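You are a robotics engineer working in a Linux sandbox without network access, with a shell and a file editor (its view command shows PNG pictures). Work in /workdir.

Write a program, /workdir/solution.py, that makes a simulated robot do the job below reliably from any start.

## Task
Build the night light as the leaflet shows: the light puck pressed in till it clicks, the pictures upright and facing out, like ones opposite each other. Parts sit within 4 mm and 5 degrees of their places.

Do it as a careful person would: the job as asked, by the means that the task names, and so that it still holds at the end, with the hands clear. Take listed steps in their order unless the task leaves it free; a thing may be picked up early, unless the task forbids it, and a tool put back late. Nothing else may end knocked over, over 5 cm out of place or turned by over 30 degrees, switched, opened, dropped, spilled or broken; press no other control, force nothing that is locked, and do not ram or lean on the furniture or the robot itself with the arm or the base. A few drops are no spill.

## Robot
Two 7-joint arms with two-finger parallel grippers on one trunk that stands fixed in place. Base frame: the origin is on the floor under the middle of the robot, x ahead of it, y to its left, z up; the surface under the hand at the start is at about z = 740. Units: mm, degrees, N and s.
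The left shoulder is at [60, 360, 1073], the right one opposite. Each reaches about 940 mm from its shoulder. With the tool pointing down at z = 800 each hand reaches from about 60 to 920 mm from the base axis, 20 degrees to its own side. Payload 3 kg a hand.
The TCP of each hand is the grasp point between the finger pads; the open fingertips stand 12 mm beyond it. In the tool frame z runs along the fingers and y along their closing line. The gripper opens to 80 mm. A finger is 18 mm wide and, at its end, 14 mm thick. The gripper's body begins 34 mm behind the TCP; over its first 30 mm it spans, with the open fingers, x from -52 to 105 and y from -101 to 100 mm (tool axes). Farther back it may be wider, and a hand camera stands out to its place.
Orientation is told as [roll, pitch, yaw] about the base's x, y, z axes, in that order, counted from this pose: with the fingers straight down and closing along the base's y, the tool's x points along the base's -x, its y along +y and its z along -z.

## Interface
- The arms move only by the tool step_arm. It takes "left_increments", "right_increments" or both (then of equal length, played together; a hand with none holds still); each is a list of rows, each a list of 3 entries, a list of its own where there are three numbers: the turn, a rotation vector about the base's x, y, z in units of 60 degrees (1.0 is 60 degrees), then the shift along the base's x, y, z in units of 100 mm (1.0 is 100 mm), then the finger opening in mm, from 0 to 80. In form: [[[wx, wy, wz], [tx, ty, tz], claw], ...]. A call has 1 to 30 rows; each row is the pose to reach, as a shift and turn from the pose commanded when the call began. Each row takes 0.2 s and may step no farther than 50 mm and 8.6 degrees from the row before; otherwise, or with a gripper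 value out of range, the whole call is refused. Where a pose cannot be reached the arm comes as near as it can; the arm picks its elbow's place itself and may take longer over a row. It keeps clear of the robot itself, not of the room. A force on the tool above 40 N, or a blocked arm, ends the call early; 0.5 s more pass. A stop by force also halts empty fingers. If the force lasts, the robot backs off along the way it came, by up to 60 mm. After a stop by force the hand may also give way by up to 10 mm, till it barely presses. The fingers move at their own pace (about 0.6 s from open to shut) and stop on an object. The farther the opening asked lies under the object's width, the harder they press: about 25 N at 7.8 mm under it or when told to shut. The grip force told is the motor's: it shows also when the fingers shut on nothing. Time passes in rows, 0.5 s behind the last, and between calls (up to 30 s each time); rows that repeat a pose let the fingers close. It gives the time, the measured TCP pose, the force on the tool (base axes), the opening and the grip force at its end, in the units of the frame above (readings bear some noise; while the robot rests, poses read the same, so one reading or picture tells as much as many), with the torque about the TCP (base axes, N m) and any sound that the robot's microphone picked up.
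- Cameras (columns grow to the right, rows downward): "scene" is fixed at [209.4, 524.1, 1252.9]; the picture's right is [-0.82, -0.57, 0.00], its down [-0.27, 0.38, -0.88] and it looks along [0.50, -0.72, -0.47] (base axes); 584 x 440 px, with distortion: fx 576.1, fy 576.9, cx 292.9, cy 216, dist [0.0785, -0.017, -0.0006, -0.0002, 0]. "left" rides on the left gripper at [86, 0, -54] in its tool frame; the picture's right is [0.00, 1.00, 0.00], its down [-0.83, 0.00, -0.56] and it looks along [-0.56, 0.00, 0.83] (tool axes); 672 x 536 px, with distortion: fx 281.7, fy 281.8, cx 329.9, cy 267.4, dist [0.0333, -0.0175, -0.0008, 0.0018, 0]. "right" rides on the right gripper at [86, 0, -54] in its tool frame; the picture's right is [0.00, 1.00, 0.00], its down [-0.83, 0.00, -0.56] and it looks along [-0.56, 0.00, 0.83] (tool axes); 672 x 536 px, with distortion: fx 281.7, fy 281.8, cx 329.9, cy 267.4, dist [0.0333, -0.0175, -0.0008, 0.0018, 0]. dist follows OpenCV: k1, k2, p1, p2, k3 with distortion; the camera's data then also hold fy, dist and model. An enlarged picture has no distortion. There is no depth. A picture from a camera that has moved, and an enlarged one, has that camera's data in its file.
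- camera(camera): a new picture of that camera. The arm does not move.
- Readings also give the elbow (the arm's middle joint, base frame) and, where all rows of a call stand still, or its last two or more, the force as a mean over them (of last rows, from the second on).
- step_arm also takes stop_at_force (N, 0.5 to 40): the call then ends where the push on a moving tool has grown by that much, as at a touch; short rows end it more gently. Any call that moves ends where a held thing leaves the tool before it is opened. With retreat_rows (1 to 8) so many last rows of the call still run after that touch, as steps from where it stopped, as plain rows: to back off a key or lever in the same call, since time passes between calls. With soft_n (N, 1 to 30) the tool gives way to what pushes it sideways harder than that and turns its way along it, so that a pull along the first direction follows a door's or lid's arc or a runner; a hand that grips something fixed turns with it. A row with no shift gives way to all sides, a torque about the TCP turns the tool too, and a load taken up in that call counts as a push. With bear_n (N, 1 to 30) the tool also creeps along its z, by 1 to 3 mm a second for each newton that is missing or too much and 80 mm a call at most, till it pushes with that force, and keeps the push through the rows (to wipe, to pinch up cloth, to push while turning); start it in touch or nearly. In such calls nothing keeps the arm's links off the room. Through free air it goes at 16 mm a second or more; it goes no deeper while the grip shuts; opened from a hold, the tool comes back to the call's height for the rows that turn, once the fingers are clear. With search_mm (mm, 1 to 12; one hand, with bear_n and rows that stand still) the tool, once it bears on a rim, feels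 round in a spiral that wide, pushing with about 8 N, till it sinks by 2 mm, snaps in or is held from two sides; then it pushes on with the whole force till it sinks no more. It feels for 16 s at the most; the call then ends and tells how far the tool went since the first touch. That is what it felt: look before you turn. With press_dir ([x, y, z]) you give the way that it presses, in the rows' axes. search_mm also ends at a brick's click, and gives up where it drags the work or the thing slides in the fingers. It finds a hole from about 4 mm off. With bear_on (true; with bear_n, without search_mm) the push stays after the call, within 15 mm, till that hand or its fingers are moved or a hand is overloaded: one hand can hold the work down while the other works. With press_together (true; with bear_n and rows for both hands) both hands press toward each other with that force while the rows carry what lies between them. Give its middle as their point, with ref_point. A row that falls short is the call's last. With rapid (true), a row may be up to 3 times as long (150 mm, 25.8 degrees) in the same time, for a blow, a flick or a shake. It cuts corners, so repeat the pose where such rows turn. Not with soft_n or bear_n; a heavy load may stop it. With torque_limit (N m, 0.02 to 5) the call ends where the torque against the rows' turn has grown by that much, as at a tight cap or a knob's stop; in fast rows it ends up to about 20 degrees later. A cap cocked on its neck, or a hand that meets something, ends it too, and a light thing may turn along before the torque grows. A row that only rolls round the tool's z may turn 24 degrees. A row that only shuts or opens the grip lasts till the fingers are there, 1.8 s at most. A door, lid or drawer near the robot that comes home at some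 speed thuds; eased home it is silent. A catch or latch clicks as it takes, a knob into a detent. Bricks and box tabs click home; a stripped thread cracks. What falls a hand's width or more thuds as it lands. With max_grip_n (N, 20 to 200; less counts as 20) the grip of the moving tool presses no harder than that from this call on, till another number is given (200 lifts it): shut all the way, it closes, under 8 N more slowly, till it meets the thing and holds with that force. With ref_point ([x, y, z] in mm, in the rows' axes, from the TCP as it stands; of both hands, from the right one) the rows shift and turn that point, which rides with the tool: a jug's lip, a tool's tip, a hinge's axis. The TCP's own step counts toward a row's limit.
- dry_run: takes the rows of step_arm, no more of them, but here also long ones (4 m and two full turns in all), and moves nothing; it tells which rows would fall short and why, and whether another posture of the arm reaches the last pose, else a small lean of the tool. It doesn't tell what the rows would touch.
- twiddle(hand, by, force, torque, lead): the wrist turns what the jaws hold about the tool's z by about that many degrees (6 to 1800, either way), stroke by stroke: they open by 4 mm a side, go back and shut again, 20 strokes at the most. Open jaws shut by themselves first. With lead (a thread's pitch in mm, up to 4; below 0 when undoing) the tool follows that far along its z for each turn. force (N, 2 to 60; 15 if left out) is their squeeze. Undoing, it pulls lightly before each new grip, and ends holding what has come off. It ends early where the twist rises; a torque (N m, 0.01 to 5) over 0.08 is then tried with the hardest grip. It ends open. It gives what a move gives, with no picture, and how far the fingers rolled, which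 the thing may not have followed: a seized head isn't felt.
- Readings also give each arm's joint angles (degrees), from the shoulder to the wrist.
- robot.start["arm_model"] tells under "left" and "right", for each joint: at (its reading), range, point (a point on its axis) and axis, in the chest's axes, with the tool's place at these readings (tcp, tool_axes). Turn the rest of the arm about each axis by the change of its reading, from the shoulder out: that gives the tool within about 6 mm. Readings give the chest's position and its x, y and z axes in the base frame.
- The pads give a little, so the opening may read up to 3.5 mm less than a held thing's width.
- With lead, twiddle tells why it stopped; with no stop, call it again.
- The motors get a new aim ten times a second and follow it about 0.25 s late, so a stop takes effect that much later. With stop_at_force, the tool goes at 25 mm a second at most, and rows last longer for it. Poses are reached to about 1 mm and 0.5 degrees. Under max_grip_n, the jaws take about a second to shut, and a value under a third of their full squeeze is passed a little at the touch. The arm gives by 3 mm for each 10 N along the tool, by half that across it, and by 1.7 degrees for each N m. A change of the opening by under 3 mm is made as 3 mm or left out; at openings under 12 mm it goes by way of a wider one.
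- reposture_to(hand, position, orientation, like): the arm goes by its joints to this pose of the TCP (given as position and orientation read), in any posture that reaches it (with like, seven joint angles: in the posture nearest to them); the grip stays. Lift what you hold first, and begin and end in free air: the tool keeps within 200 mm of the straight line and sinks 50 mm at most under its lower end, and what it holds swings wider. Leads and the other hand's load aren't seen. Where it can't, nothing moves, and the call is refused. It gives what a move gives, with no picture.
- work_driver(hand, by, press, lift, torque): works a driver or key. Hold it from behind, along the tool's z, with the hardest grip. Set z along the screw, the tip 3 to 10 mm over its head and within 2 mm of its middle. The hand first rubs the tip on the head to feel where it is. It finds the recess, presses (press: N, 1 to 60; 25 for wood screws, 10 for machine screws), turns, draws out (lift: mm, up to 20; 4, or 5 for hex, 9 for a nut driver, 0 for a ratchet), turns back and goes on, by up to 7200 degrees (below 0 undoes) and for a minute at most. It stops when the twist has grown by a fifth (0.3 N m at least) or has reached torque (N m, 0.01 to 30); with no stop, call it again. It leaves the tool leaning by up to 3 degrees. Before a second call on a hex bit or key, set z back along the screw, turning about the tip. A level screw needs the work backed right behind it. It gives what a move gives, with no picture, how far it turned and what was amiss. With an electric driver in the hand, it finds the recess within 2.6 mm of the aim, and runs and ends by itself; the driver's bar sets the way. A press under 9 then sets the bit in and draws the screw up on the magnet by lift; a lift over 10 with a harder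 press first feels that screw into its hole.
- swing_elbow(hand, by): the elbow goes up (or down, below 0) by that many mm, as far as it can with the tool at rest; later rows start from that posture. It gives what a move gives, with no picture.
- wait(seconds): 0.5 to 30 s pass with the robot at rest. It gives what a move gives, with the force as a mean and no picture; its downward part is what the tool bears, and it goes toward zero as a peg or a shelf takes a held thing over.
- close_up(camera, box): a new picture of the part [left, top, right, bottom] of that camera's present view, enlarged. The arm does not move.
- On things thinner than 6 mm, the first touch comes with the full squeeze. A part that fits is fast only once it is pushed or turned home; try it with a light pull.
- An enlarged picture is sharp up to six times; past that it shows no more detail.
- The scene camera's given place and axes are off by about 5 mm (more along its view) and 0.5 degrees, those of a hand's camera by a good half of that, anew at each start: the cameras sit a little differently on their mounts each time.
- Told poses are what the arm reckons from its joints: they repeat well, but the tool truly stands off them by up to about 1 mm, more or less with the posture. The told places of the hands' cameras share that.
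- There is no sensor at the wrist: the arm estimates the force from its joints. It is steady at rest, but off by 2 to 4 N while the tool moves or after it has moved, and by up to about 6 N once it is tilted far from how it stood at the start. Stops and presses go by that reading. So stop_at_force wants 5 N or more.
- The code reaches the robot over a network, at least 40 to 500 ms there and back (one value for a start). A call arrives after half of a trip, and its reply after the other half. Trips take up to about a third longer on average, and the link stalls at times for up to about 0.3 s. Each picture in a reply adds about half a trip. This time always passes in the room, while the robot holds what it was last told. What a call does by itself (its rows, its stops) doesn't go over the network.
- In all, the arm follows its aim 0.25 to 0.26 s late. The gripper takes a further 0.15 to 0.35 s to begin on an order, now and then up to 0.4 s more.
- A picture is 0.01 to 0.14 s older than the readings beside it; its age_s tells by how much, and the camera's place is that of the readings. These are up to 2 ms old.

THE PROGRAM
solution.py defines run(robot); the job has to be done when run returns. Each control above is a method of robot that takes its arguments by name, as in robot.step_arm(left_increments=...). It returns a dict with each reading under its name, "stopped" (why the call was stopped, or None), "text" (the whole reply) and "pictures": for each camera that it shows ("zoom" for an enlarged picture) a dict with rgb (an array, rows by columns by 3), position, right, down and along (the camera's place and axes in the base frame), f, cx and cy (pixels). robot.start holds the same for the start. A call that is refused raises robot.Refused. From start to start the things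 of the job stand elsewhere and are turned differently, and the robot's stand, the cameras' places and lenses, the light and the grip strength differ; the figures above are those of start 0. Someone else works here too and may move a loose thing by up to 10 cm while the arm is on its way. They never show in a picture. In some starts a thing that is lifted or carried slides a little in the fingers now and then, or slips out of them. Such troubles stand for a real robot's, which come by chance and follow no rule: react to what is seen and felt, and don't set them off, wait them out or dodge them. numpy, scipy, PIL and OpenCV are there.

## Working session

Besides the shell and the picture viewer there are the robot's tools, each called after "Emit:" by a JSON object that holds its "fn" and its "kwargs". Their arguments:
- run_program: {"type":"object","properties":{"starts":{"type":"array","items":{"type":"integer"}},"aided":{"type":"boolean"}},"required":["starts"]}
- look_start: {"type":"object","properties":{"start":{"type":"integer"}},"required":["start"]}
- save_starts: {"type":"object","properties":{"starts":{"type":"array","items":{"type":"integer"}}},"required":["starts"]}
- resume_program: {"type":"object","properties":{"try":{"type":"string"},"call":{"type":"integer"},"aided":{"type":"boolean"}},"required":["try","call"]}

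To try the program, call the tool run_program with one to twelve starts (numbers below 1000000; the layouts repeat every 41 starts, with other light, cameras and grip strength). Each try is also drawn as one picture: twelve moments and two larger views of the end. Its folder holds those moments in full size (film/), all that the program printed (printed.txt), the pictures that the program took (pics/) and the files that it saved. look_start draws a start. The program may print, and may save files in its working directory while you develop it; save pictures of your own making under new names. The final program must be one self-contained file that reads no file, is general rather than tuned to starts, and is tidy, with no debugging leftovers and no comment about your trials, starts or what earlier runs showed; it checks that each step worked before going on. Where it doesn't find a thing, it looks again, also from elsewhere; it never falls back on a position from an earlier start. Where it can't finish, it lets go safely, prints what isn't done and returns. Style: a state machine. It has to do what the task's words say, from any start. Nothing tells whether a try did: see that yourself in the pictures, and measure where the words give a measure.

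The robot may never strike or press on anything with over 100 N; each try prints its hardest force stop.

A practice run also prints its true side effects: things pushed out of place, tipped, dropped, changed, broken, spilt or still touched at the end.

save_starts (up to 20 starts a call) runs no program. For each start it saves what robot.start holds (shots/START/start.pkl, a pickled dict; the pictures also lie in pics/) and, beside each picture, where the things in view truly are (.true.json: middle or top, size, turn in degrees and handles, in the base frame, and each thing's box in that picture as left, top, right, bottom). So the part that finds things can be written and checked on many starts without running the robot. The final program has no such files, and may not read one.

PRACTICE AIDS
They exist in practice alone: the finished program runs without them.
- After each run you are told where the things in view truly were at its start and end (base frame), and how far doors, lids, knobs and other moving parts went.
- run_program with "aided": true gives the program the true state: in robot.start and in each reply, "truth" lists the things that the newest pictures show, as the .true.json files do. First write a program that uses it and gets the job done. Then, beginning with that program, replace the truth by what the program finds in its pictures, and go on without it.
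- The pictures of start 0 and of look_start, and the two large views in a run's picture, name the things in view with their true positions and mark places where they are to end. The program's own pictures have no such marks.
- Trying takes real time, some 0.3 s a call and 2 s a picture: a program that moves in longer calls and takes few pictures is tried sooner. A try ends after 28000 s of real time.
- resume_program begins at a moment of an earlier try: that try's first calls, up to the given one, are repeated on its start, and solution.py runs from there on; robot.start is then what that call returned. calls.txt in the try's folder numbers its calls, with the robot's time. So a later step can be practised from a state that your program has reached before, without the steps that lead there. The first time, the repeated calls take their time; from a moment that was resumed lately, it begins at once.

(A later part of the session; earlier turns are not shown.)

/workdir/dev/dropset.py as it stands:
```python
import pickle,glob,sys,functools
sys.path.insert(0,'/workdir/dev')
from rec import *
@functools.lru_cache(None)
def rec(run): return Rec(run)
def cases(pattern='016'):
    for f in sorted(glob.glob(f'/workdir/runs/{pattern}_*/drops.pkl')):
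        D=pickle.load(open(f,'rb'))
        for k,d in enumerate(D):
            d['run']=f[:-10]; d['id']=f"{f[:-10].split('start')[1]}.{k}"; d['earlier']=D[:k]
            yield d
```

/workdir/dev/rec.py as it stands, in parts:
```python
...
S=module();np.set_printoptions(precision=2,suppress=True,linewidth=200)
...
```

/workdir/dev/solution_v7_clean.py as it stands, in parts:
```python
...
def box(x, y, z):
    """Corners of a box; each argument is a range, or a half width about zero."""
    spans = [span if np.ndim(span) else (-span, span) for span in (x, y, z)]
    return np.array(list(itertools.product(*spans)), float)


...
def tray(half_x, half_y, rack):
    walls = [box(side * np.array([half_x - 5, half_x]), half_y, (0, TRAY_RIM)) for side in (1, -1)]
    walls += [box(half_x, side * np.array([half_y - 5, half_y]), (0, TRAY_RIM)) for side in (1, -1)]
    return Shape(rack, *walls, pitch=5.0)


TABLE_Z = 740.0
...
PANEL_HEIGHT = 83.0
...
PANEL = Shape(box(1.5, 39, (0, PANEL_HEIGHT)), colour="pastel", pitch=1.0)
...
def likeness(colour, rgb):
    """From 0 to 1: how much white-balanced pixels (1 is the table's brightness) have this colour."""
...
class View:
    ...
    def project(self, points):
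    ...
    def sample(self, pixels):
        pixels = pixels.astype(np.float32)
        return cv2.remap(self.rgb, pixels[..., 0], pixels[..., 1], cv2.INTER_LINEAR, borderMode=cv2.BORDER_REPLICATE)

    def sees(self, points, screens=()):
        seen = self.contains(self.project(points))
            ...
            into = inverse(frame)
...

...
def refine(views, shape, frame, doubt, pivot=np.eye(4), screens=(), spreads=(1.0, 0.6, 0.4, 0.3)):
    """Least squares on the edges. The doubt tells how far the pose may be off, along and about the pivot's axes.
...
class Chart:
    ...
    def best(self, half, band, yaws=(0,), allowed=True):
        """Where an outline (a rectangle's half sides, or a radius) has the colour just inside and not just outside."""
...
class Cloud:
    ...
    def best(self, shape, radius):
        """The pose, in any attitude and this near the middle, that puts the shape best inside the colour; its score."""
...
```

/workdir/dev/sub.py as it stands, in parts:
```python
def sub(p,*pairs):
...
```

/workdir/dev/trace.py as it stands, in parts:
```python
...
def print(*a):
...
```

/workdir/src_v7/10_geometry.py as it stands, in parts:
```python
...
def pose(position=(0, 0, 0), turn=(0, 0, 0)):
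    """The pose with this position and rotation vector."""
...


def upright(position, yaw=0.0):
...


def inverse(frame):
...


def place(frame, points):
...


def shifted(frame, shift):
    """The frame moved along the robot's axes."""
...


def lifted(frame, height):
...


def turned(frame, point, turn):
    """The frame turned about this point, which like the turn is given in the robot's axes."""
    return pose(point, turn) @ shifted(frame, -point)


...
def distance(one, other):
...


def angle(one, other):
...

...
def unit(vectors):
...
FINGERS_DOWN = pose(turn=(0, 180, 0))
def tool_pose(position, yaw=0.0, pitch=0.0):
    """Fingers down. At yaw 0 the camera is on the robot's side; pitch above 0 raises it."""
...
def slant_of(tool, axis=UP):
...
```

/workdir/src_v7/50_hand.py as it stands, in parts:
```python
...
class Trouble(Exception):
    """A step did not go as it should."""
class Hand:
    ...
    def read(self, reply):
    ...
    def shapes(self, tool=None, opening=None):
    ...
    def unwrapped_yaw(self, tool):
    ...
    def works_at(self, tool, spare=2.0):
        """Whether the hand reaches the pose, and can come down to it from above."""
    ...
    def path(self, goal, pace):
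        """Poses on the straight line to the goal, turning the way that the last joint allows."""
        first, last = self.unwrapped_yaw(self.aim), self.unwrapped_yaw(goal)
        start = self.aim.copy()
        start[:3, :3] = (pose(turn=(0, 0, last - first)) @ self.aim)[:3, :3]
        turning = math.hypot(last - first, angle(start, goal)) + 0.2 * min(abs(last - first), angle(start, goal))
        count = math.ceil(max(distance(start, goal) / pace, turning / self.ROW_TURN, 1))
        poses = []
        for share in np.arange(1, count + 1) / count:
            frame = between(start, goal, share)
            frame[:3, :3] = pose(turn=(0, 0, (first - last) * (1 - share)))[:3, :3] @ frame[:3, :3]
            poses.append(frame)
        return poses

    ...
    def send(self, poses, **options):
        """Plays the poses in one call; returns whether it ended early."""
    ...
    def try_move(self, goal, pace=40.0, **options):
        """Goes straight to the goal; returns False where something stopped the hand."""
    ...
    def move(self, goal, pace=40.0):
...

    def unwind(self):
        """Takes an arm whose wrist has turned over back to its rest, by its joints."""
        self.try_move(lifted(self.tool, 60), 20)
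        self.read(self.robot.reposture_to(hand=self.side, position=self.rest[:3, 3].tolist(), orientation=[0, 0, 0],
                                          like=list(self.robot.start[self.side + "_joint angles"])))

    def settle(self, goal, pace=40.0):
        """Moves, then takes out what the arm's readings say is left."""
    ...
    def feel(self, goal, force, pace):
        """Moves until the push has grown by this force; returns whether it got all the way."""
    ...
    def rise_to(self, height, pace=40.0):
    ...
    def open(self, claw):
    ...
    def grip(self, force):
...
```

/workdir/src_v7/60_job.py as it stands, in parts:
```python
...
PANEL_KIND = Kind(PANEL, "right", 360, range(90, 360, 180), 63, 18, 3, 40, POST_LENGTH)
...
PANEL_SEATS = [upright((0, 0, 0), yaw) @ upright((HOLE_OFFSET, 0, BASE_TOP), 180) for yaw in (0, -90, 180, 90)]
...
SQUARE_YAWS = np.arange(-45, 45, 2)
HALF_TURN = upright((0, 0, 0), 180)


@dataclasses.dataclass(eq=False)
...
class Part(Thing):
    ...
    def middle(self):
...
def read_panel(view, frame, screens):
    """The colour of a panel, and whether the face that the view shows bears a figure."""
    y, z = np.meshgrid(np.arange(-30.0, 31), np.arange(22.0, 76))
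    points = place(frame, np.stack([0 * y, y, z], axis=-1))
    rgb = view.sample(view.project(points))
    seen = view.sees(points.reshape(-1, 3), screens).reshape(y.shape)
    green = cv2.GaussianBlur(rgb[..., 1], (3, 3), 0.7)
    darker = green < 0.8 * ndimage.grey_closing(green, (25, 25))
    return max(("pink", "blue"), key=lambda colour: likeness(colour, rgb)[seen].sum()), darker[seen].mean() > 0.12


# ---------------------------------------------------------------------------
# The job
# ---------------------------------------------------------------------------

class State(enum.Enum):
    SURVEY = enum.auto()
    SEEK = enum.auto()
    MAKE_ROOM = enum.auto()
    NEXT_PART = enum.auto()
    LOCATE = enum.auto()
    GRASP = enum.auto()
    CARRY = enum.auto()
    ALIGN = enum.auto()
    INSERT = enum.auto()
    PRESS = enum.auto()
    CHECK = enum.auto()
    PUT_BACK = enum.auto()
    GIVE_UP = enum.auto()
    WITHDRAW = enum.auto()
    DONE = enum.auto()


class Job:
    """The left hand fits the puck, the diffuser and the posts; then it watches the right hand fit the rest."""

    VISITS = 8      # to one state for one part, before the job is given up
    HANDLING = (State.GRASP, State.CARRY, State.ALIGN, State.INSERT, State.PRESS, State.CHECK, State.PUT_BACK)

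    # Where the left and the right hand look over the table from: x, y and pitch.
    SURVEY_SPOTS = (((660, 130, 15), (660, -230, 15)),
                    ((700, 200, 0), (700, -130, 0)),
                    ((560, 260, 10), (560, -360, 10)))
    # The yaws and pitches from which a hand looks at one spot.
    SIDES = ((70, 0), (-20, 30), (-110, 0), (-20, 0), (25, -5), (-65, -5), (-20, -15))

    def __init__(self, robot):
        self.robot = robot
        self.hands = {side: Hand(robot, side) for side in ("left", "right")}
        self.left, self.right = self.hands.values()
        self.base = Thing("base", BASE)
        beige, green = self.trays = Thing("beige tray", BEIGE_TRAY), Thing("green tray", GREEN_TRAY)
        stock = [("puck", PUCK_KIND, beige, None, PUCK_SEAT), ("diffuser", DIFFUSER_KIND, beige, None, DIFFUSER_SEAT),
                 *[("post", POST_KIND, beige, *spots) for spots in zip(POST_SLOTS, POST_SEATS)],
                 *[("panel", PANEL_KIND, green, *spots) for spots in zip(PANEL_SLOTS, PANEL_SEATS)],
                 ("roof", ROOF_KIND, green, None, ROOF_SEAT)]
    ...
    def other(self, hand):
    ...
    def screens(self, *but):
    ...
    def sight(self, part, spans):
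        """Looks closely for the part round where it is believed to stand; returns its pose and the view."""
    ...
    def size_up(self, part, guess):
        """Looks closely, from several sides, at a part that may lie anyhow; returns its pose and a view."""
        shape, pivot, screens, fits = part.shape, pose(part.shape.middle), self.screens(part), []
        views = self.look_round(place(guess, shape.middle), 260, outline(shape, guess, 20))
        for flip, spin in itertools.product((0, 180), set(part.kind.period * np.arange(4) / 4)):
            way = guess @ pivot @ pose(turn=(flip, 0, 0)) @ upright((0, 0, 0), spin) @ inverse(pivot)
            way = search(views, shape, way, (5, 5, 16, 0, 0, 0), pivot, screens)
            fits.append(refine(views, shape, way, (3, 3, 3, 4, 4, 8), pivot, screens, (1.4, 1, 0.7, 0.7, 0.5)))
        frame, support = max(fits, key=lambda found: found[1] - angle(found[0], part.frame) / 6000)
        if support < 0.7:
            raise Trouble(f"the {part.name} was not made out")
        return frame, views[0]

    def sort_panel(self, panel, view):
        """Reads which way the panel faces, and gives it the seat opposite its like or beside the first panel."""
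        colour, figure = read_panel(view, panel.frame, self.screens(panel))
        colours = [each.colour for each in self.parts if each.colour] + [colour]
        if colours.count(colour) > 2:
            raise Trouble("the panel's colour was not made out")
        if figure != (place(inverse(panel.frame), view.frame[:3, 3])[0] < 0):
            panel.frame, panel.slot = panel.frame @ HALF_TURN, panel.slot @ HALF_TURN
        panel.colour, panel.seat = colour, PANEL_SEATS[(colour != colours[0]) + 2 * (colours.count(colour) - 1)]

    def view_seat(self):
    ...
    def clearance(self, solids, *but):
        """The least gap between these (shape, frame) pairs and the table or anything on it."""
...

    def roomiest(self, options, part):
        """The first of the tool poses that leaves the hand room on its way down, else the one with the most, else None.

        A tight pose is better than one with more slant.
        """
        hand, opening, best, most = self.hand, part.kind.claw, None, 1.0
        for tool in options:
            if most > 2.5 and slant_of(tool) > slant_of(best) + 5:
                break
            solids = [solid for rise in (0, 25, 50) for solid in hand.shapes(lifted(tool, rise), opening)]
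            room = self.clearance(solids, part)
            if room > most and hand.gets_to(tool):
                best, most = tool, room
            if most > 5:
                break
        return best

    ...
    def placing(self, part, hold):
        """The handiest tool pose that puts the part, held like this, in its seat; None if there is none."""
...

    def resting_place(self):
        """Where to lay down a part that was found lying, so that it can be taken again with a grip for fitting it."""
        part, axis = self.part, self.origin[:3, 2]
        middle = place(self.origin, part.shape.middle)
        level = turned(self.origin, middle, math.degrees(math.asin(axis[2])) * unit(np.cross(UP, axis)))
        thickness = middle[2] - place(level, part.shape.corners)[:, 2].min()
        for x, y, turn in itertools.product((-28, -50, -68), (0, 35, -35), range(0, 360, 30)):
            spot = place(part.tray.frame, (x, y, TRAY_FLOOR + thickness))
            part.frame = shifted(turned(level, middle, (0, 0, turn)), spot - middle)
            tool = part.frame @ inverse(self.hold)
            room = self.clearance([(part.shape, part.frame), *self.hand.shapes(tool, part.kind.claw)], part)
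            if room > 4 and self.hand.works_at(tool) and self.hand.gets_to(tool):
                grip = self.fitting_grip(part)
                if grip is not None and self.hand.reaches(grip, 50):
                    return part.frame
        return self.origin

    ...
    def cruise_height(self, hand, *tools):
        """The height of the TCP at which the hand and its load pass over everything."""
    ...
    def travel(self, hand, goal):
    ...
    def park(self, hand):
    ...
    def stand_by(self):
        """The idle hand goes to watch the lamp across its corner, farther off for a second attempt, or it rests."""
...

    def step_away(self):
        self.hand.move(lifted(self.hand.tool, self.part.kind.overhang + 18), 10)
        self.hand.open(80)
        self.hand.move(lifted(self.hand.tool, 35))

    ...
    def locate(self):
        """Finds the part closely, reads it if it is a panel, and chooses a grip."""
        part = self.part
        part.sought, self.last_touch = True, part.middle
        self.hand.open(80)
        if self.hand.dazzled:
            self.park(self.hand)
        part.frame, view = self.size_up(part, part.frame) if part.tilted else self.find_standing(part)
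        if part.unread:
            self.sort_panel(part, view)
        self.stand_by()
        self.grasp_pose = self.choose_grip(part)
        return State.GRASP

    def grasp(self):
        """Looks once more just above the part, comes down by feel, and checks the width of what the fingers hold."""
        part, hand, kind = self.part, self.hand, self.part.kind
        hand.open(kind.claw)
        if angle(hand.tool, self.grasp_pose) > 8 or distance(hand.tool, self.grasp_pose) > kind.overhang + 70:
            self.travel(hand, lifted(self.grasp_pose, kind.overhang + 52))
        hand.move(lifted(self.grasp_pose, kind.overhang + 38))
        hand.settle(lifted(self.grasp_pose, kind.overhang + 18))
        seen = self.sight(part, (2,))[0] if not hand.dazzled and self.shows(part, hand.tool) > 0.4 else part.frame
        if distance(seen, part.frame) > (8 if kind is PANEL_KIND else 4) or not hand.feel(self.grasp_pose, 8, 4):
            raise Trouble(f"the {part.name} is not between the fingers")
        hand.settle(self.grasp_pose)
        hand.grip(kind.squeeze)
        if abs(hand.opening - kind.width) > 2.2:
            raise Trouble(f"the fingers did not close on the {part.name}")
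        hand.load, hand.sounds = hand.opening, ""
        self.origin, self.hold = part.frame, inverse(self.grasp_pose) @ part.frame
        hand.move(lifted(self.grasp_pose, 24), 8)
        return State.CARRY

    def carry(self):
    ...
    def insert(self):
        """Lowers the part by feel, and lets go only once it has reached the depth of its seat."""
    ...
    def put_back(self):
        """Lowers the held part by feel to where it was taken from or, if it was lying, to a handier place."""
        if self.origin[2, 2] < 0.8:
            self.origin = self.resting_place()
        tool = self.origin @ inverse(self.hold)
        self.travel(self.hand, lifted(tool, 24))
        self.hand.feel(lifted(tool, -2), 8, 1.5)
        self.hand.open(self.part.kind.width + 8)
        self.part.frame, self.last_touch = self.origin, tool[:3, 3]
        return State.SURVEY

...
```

```bash
cd /workdir && ls -d src_v7 && cat > /tmp/e1.py <<'EOF'
import sys; sys.path.insert(0,'/workdir/dev')
from sub import sub
sub('src/10_geometry.py',
('''def turned(frame, point, turn):''','''def backed(tool, length):
    """The tool drawn back along its fingers."""
    return tool @ pose((0, 0, -length))


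def turned(frame, point, turn):'''))

sub('src/50_hand.py',
('''        first, last = self.unwrapped_yaw(self.aim), self.unwrapped_yaw(goal)
        start = self.aim.copy()
        start[:3, :3] = (pose(turn=(0, 0, last - first)) @ self.aim)[:3, :3]
        turning = math.hypot(last - first, angle(start, goal)) + 0.2 * min(abs(last - first), angle(start, goal))
''','''        spin = 0.0 if abs(self.aim[2, 1]) > 0.9 else self.unwrapped_yaw(goal) - self.unwrapped_yaw(self.aim)
        start = self.aim.copy()
        start[:3, :3] = (pose(turn=(0, 0, spin)) @ self.aim)[:3, :3]
        turning = math.hypot(spin, angle(start, goal)) + 0.2 * min(abs(spin), angle(start, goal))
'''),
('''pose(turn=(0, 0, (first - last) * (1 - share)))''','''pose(turn=(0, 0, spin * (share - 1)))'''),
('''    def unwind(self):
        """Takes an arm whose wrist has turned over back to its rest, by its joints."""
        self.try_move(lifted(self.tool, 60), 20)
        self.read(self.robot.reposture_to(hand=self.side, position=self.rest[:3, 3].tolist(), orientation=[0, 0, 0],
                                          like=list(self.robot.start[self.side + "_joint angles"])))
''','''    def reposture(self, goal, like):
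        """Goes to the goal by the joints, in the posture that is nearest to these joint angles."""
        orientation = Rotation.from_matrix((goal @ FINGERS_DOWN)[:3, :3]).as_euler("xyz", degrees=True)
        self.read(self.robot.reposture_to(hand=self.side, position=goal[:3, 3].tolist(),
                                          orientation=orientation.tolist(), like=list(like)))
        if distance(self.tool, goal) > 15:
            raise Trouble(f"the {self.side} arm did not change its posture")

    def unwind(self):
        """Takes an arm whose wrist has turned over back to its rest."""
        self.try_move(lifted(self.tool, 60), 20)
        self.reposture(self.rest, self.robot.start[self.side + "_joint angles"])
'''))

sub('src/60_job.py',
('''    return max(("pink", "blue"), key=lambda colour: likeness(colour, rgb)[seen].sum()), darker[seen].mean() > 0.12
''','''    return max(("pink", "blue"), key=lambda colour: likeness(colour, rgb)[seen].sum()), darker[seen].mean() > 0.12


def bevel(views, frame, screens):
    """How much the two corners of a panel's foot, which are cut off, differ from the face beside them."""
    pairs = place(frame, [[(0, 38.2 * side, 1), (0, 35 * side, 3)] for side in (1, -1)])
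    contrasts = []
    for view in views:
        rgb = np.log(view.sample(view.project(pairs)) + 0.1)
        contrasts += list(np.linalg.norm(rgb[:, 0] - rgb[:, 1], axis=1)[view.sees(pairs[:, 0], screens)])
    return np.median(contrasts) if contrasts else 0.0
'''),
('''HALF_TURN = upright((0, 0, 0), 180)
''','''HALF_TURN = upright((0, 0, 0), 180)
UPSIDE_DOWN = pose((0, 0, PANEL_HEIGHT), (180, 0, 0))
'''),
('''    GRASP = enum.auto()
''','''    GRASP = enum.auto()
    TAKE_BY_EDGES = enum.auto()
    TAKE_BY_FACES = enum.auto()
'''),
('''    HANDLING = (State.GRASP, State.CARRY, State.ALIGN, State.INSERT, State.PRESS, State.CHECK, State.PUT_BACK)
''','''    HANDLING = (State.GRASP, State.TAKE_BY_EDGES, State.TAKE_BY_FACES, State.CARRY, State.ALIGN, State.INSERT,
                State.PRESS, State.CHECK, State.PUT_BACK)
'''),
('''(-65, -5), (-20, -15))
''','''(-65, -5), (-20, -15))
    # How far a flat panel is laid over the table's edge, and the right arm's joints as it takes it from there.
    OVERHANG, LEVEL_POSTURE = 34.0, (55, 50, 0, 140, -125, 95, 5)
'''),
('''        """Looks closely, from several sides, at a part that may lie anyhow; returns its pose and a view."""
''','''        """Looks closely, from several sides, at a part that may lie anyhow; returns its pose and the squarest view."""
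'''),
('''        for flip, spin in itertools.product((0, 180), set(part.kind.period * np.arange(4) / 4)):
''','''        flips = range(0, 360, 90 if part.kind is PANEL_KIND else 180)
        for flip, spin in itertools.product(flips, set(part.kind.period * np.arange(4) / 4)):
'''),
('''        return frame, views[0]

    def sort_panel(self, panel, view):
        """Reads which way the panel faces, and gives it the seat opposite its like or beside the first panel."""
        colour, figure = read_panel(view, panel.frame, self.screens(panel))
        colours = [each.colour for each in self.parts if each.colour] + [colour]
        if colours.count(colour) > 2:
            raise Trouble("the panel's colour was not made out")
        if figure != (place(inverse(panel.frame), view.frame[:3, 3])[0] < 0):
            panel.frame, panel.slot = panel.frame @ HALF_TURN, panel.slot @ HALF_TURN
        panel.colour, panel.seat = colour, PANEL_SEATS[(colour != colours[0]) + 2 * (colours.count(colour) - 1)]
''','''        if part.kind is PANEL_KIND and abs(frame[2, 2]) < 0.8:
            frame = max(frame, frame @ UPSIDE_DOWN, key=lambda way: bevel(views, way, screens))
        return frame, max(views, key=lambda view: abs(unit(place(inverse(frame @ pivot), view.frame[:3, 3]))[0]))

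    def sort_panel(self, panel, view):
        """Reads which way the panel faces; a new one gets the seat opposite its like or beside the first panel."""
        colour, figure = read_panel(view, panel.frame, self.screens(panel))
        if figure != (place(inverse(panel.frame), view.frame[:3, 3])[0] < 0):
            panel.frame, panel.slot = panel.frame @ HALF_TURN, panel.slot @ HALF_TURN
        if panel.unread:
            colours = [each.colour for each in self.parts if each.colour] + [colour]
            if colours.count(colour) > 2:
                raise Trouble("the panel's colour was not made out")
            panel.colour, panel.seat = colour, PANEL_SEATS[(colour != colours[0]) + 2 * (colours.count(colour) - 1)]
'''),
('''    def roomiest(self, options, part):
''','''    def roomiest(self, options, part, claw=None):
'''),
('''self.hand, part.kind.claw, None, 1.0''','''self.hand, claw or part.kind.claw, None, 1.0'''),
('''    def resting_place(self):
''','''    def edge_grip(self, panel):
        """The tool pose, square to a lying panel, with a fingertip beside each of its side edges."""
        tools = [backed(panel.frame @ tool_pose((0, 0, height), yaw, pitch), 13.5)
                 for height in (41, 31, 51, 21, 61, 12, 72) for yaw in (0, 180) for pitch in (90, -90)]
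        tool = self.roomiest([tool for tool in tools if slant_of(tool) < 50 and self.hand.works_at(tool)], panel, 80)
        if tool is None:
            raise Trouble("there is no room for the fingers beside the panel")
        return backed(tool, -3)

    def overhanging_place(self):
        """Where to lay the held panel so that its top juts out over the table's edge."""
        for y, face in itertools.product((-150, -100, -200, -50, -250, -300), (pose(), HALF_TURN)):
            frame = pose((self.table_edge - self.OVERHANG + PANEL_HEIGHT, y, TABLE_Z + 1.5), (0, -90, 0)) @ face
            tool = frame @ inverse(self.hold)
            room = self.clearance([(PANEL, lifted(frame, 6)), *self.hand.shapes(lifted(tool, 6))], self.part)
            if slant_of(tool) < 10 and room > 6 and self.hand.works_at(tool):
                return frame
        return self.origin

    def resting_place(self):
'''),
('''        if part.unread:
            self.sort_panel(part, view)
        self.stand_by()
''','''        flat_panel = part.kind is PANEL_KIND and part.lying
        if part.unread or flat_panel:
            self.sort_panel(part, view)
        if flat_panel:
            self.park(self.other(self.hand))
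            juts_out = place(part.frame, box(0, 20, (PANEL_HEIGHT,) * 2))[:, 0].max() < self.table_edge - 25
            return State.TAKE_BY_FACES if juts_out else State.TAKE_BY_EDGES
        self.stand_by()
'''),
('''        hand.grip(kind.squeeze)
        if abs(hand.opening - kind.width) > 2.2:
            raise Trouble(f"the fingers did not close on the {part.name}")
        hand.load, hand.sounds = hand.opening, ""
        self.origin, self.hold = part.frame, inverse(self.grasp_pose) @ part.frame
        hand.move(lifted(self.grasp_pose, 24), 8)
        return State.CARRY
''','''        self.take_hold(kind.width, kind.squeeze)
        return State.CARRY

    def take_by_edges(self):
        """Picks up a panel that lies flat by its side edges, to lay it over the table's edge."""
        part, hand = self.part, self.hand
        self.travel(hand, backed(self.edge_grip(part), 40))
        hand.settle(backed(self.edge_grip(part), 15))
        if not hand.dazzled:
            part.frame, _ = self.sight(part, (2,))
        self.grasp_pose = self.edge_grip(part)
        hand.settle(backed(self.grasp_pose, 7))
        hand.feel(backed(self.grasp_pose, -2), 6, 1)
        self.grasp_pose = hand.tool
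        self.take_hold(78, 25)
        return State.PUT_BACK

    def take_by_faces(self):
        """Takes a panel that juts out over the table's edge with the hand level, and turns it upright."""
        part, hand = self.part, self.hand
        grips = [part.frame @ tool_pose((0, 0, 69), yaw) for yaw in part.kind.grip_yaws]
        self.grasp_pose = max(grips, key=lambda grip: self.placing(part, inverse(grip) @ part.frame) is not None)
        before = backed(self.grasp_pose, 45)
        hand.open(part.kind.claw)
        self.travel(hand, tool_pose((*before[:2, 3], TABLE_Z + 300)))
        hand.reposture(lifted(before, 260), self.LEVEL_POSTURE)
        hand.settle(before)
        try:
            hand.feel(self.grasp_pose, 10, 4)
            self.take_hold(part.kind.width, part.kind.squeeze)
        except Trouble:
            hand.open(part.kind.claw)
            hand.move(before)
            raise
        self.origin = part.tray.frame @ part.slot
        hand.rise_to(TABLE_Z + 200)
        hand.unwind()
        return State.NEXT_PART
'''),
('''    def step_away(self):
''','''    def take_hold(self, width, squeeze):
        """Shuts the fingers, checks the width of what they hold, and lifts it."""
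        part, hand = self.part, self.hand
        hand.grip(squeeze)
        if abs(hand.opening - width) > 2.2:
            raise Trouble(f"the fingers did not close on the {part.name}")
        hand.load, hand.sounds = hand.opening, ""
        self.origin, self.hold = part.frame, inverse(self.grasp_pose) @ part.frame
        hand.move(lifted(self.grasp_pose, 24), 8)

    def step_away(self):
'''),
('''            self.origin = self.resting_place()
''','''            self.origin = self.overhanging_place() if self.part.kind is PANEL_KIND else self.resting_place()
'''),
('''        self.hand.open(self.part.kind.width + 8)
        self.part.frame, self.last_touch''','''        self.hand.open(min(80, self.hand.opening + 8))
        self.part.frame, self.last_touch'''),
)
EOF
python3 /tmp/e1.py && cat > dev/flat.py <<'EOF'
# ---- development only: lets one panel slip on its way, so that its rescue is tried ----
import random as _rnd
_carry0=Job.carry
def _slip_carry(self):
    part,hand=self.part,self.hand
    if not hasattr(self,'rng'): self.rng=_rnd.Random(int(self.base.frame[0,3]*100)); self.skip=self.rng.choice((0,1,2,3)); self.done=False
    rng=self.rng
    if part.kind is not PANEL_KIND or self.done or sum(p.fitted for p in self.parts[6:])<self.skip: return _carry0(self)
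    start=hand.tool; tool=self.placing(part,self.hold); top=self.cruise_height(hand,start); u=rng.random()
    if u<0.6: at=shifted(start,(rng.choice((-1,1))*rng.uniform(3,7),rng.uniform(-6,6),rng.uniform(0.4,1)*(top-start[2,3]))); hand.rise_to(at[2,3]); hand.move(at)
    else:
        hand.rise_to(top); f=rng.uniform(0.1,0.6); hand.move(shifted(hand.tool,(*(f*(tool-start)[:2,3]),0)))
    hand.open(part.kind.width+5); hand.send([hand.tool]*5)
    raise Trouble(f'DROPPED {part.name} u {u:.2f}')
Job.carry=_slip_carry
_seek0=Job.seek
def _slip_seek(self):
    try: return _seek0(self)
    finally:
        p=self.part; c=[x for x in _CTX['truth'] or [] if p.name in x['name'] and 'tilt' in x]; x=min(c,key=lambda x:np.linalg.norm(p.middle-x['centre']),default=None)
        if x and x['tilt']>25: self.done=True
        print('SEEK',p.name,p.middle.round(1),'tilt',round(math.degrees(math.acos(np.clip(p.frame[2,2],-1,1)))),'true',x and (x['centre'],x['tilt']))
Job.seek=_slip_seek
EOF
python3 build.py trace flat && python3 -c "import solution" && cat > /tmp/bev.py <<'EOF'
import sys,time;sys.path.insert(0,'/workdir/dev')
from dropset import *
ims=[]
for pat in ('016','019'):
  for d in cases(pat):
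    if d['name']!='panel' or not d['true'] or not d['close'] or d['true']['tilt']<60 or d['true']['centre'][2]<700: continue
    R=rec(d['run']); views=[R.view(n) for n in d['close']]; T=np.array(d['true']['centre']); best=[]; piv=S.pose(S.PANEL.middle)
    for yaw in range(0,180,15):
        f=S.pose(T)@S.upright((0,0,0),yaw)@S.pose(turn=(0,90,0))@S.inverse(piv)
        best.append(S.refine(views,S.PANEL,f,(5,5,5,20,20,20),piv,(),(6,4,3,2,1.4,1,.7,.5)))
    f,s=max(best,key=lambda b:b[1])
    if s<0.7: print(d['id'],'weak',s); continue
    a,b=S.bevel(views,f,()),S.bevel(views,f@S.UPSIDE_DOWN,())
    if b>a: f=f@S.UPSIDE_DOWN
    figs=[S.read_panel(v,f,()) for v in views]
    v=max(views,key=lambda view: abs(S.unit(S.place(S.inverse(f@piv),view.frame[:3,3]))[0]))
    print(d['id'],f'{s:.2f} bevel {max(a,b):.2f} {min(a,b):.2f}',[(c,bool(x)) for c,x in figs],views.index(v))
    y,z=np.meshgrid(np.arange(-45,45,1/3),np.arange(89,-6,-1/3))
    im=np.clip(v.sample(v.project(S.place(f,np.stack([0*y,y,z],-1))))*130,0,255).astype(np.uint8)
    cv2.putText(im,d['id'],(2,14),0,.5,(255,255,0),1); ims.append(im)
while len(ims)%5: ims.append(ims[0]*0)
cv2.imwrite('/tmp/m.png',np.vstack([np.hstack(ims[i:i+5]) for i in range(0,len(ims),5)])[...,::-1])
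EOF
python3 /tmp/bev.py
```

```text
src_v7
85.3 weak 0.32097090618360086
85.5 0.76 bevel 0.32 0.10 [('pink', True), ('pink', True), ('pink', True), ('pink', True)] 0
85.6 0.86 bevel 1.17 0.26 [('blue', False), ('blue', False), ('blue', False), ('blue', False)] 3
87.6 0.89 bevel 1.27 0.02 [('pink', True), ('pink', True), ('pink', True), ('pink', True)] 1
87.7 weak 0.30571199106719193
87.8 0.88 bevel 0.17 0.04 [('pink', False), ('pink', False), ('pink', False), ('pink', False)] 2
89.5 0.85 bevel 1.04 0.13 [('blue', True), ('blue', True), ('blue', True)] 0
164.5 weak 0.6580331499587716
164.8 0.83 bevel 0.46 0.07 [('blue', False), ('blue', False)] 0
175.1 0.90 bevel 0.54 0.32 [('pink', False), ('pink', False)] 0
175.2 0.89 bevel 0.95 0.04 [('blue', False), ('blue', False), ('blue', False)] 1
175.3 0.97 bevel 0.79 0.07 [('pink', True), ('pink', True)] 0
178.4 0.81 bevel 0.84 0.06 [('pink', False), ('pink', False), ('pink', False)] 1
```

View /tmp/m.png

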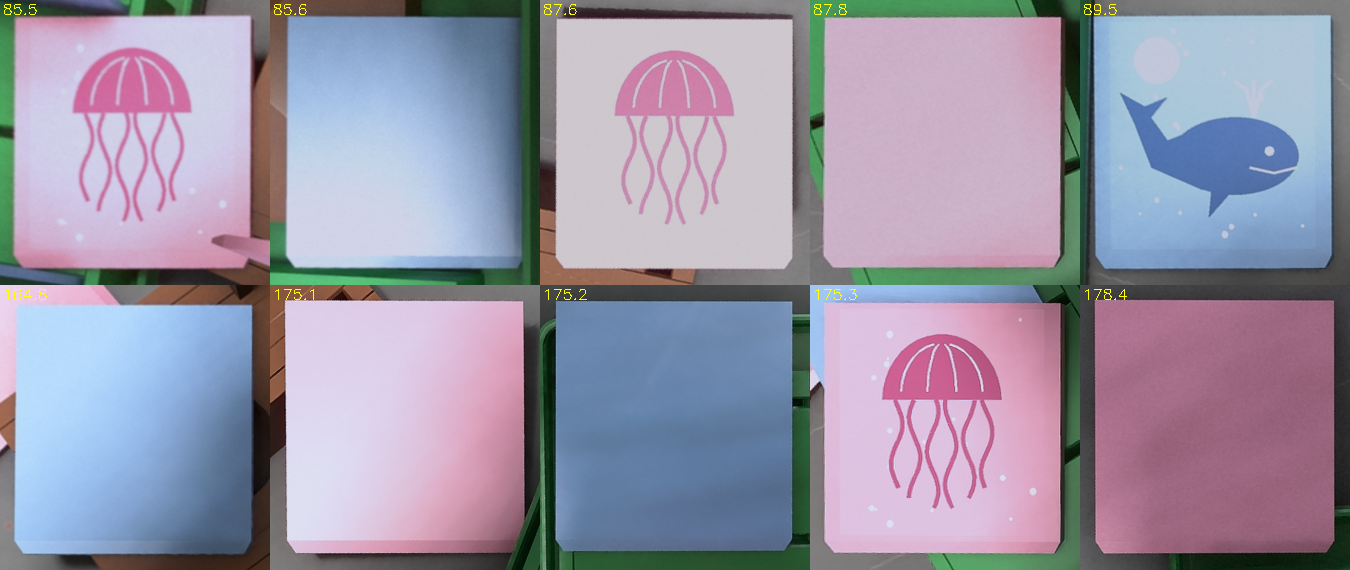

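```bash
cd /workdir && cat > /tmp/bev2.py <<'EOF'
import sys,time,itertools;sys.path.insert(0,'/workdir/dev')
from dropset import *
C=[]
for pat in ('016','019'):
  for d in cases(pat):
    if d['name']!='panel' or not d['true'] or not d['close'] or d['true']['tilt']<60 or d['true']['centre'][2]<700: continue
    R=rec(d['run']); views=[R.view(n) for n in d['close']]; T=np.array(d['true']['centre']); best=[]; piv=S.pose(S.PANEL.middle)
    for yaw in range(0,180,15):
        f=S.pose(T)@S.upright((0,0,0),yaw)@S.pose(turn=(0,90,0))@S.inverse(piv)
        best.append(S.refine(views,S.PANEL,f,(5,5,5,20,20,20),piv,(),(6,4,3,2,1.4,1,.7,.5)))
    f,s=max(best,key=lambda b:b[1])
    if s<0.7: continue
    if S.bevel(views,f,())<S.bevel(views,f@S.UPSIDE_DOWN,()): f=f@S.UPSIDE_DOWN
    C.append((views,f))
def bevel(views,frame,x,a,b,agg):
    x=x*np.sign(frame[2,0])
    pairs=S.place(frame,[[(x,a[0]*side,a[1]),(x,b[0]*side,b[1])] for side in (1,-1)]); c=[]
    for view in views:
        rgb=np.log(view.sample(view.project(pairs))+0.1)
        c+=list(np.linalg.norm(rgb[:,0]-rgb[:,1],axis=1)[view.sees(pairs[:,0])])
    return agg(c)
for x,a,agg in itertools.product((0,0.7,1.5),((38.2,1),(38,1.2),(37.9,0.9)),(np.median,np.mean)):
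    r=[(bevel(v,f,x,a,(35,3),agg),bevel(v,f@S.UPSIDE_DOWN,x,a,(35,3),agg)) for v,f in C]
    print(x,a,agg.__name__,'ratio',np.sort([p/q for p,q in r])[:4],'diff',np.sort([p-q for p,q in r])[:3])
EOF
python3 /tmp/bev2.py
```

```text
0 (38.2, 1) median ratio [1.67 3.11 3.99 4.44] diff [0.13 0.22 0.22]
0 (38.2, 1) mean ratio [1.69 3.42 4.46 4.97] diff [0.35 0.4  0.5 ]
0 (38, 1.2) median ratio [1.56 2.75 3.36 4.62] diff [0.03 0.06 0.21]
0 (38, 1.2) mean ratio [3.15 3.42 4.4  7.66] diff [0.31 0.39 0.45]
0 (37.9, 0.9) median ratio [1.28 1.8  1.89 4.11] diff [0.01 0.1  0.26]
0 (37.9, 0.9) mean ratio [1.17 3.6  3.9  4.45] diff [0.11 0.29 0.44]
0.7 (38.2, 1) median ratio [3.11 5.   5.12 5.13] diff [0.46 0.5  0.55]
0.7 (38.2, 1) mean ratio [2.72 3.65 4.01 5.47] diff [0.4  0.54 0.65]
0.7 (38, 1.2) median ratio [2.24 3.68 4.21 4.52] diff [0.11 0.27 0.33]
0.7 (38, 1.2) mean ratio [1.94 3.62 3.84 5.18] diff [0.31 0.36 0.37]
0.7 (37.9, 0.9) median ratio [3.06 3.64 4.09 4.12] diff [0.19 0.35 0.36]
0.7 (37.9, 0.9) mean ratio [1.81 2.7  2.71 4.84] diff [0.24 0.33 0.45]
1.5 (38.2, 1) median ratio [3.21 4.77 5.15 5.52] diff [0.62 0.63 0.72]
1.5 (38.2, 1) mean ratio [1.79 2.38 3.28 4.26] diff [0.39 0.5  0.66]
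1.5 (38, 1.2) median ratio [ 5.11  5.87  6.54 14.59] diff [0.59 0.6  0.64]
1.5 (38, 1.2) mean ratio [1.48 2.44 4.61 5.05] diff [0.23 0.42 0.6 ]
1.5 (37.9, 0.9) median ratio [3.08 4.64 4.88 6.09] diff [0.56 0.61 0.66]
1.5 (37.9, 0.9) mean ratio [1.52 1.97 2.57 4.61] diff [0.26 0.36 0.51]
```

```bash
cd /workdir && python3 - <<'EOF'
import sys; sys.path.insert(0,'/workdir/dev')
from sub import sub
sub('src/60_job.py',
('''    """How much the two corners of a panel's foot, which are cut off, differ from the face beside them."""
    pairs = place(frame, [[(0, 38.2 * side, 1), (0, 35 * side, 3)] for side in (1, -1)])
''','''    """How much the corners of a lying panel's foot, which are cut off, differ from its upper face beside them."""
    x = math.copysign(1.5, frame[2, 0])
    pairs = place(frame, [[(x, 38 * side, 1.2), (x, 35 * side, 3)] for side in (1, -1)])
'''))
EOF
python3 build.py trace flat && python3 -c "import solution"
```

```text
(no output)
```

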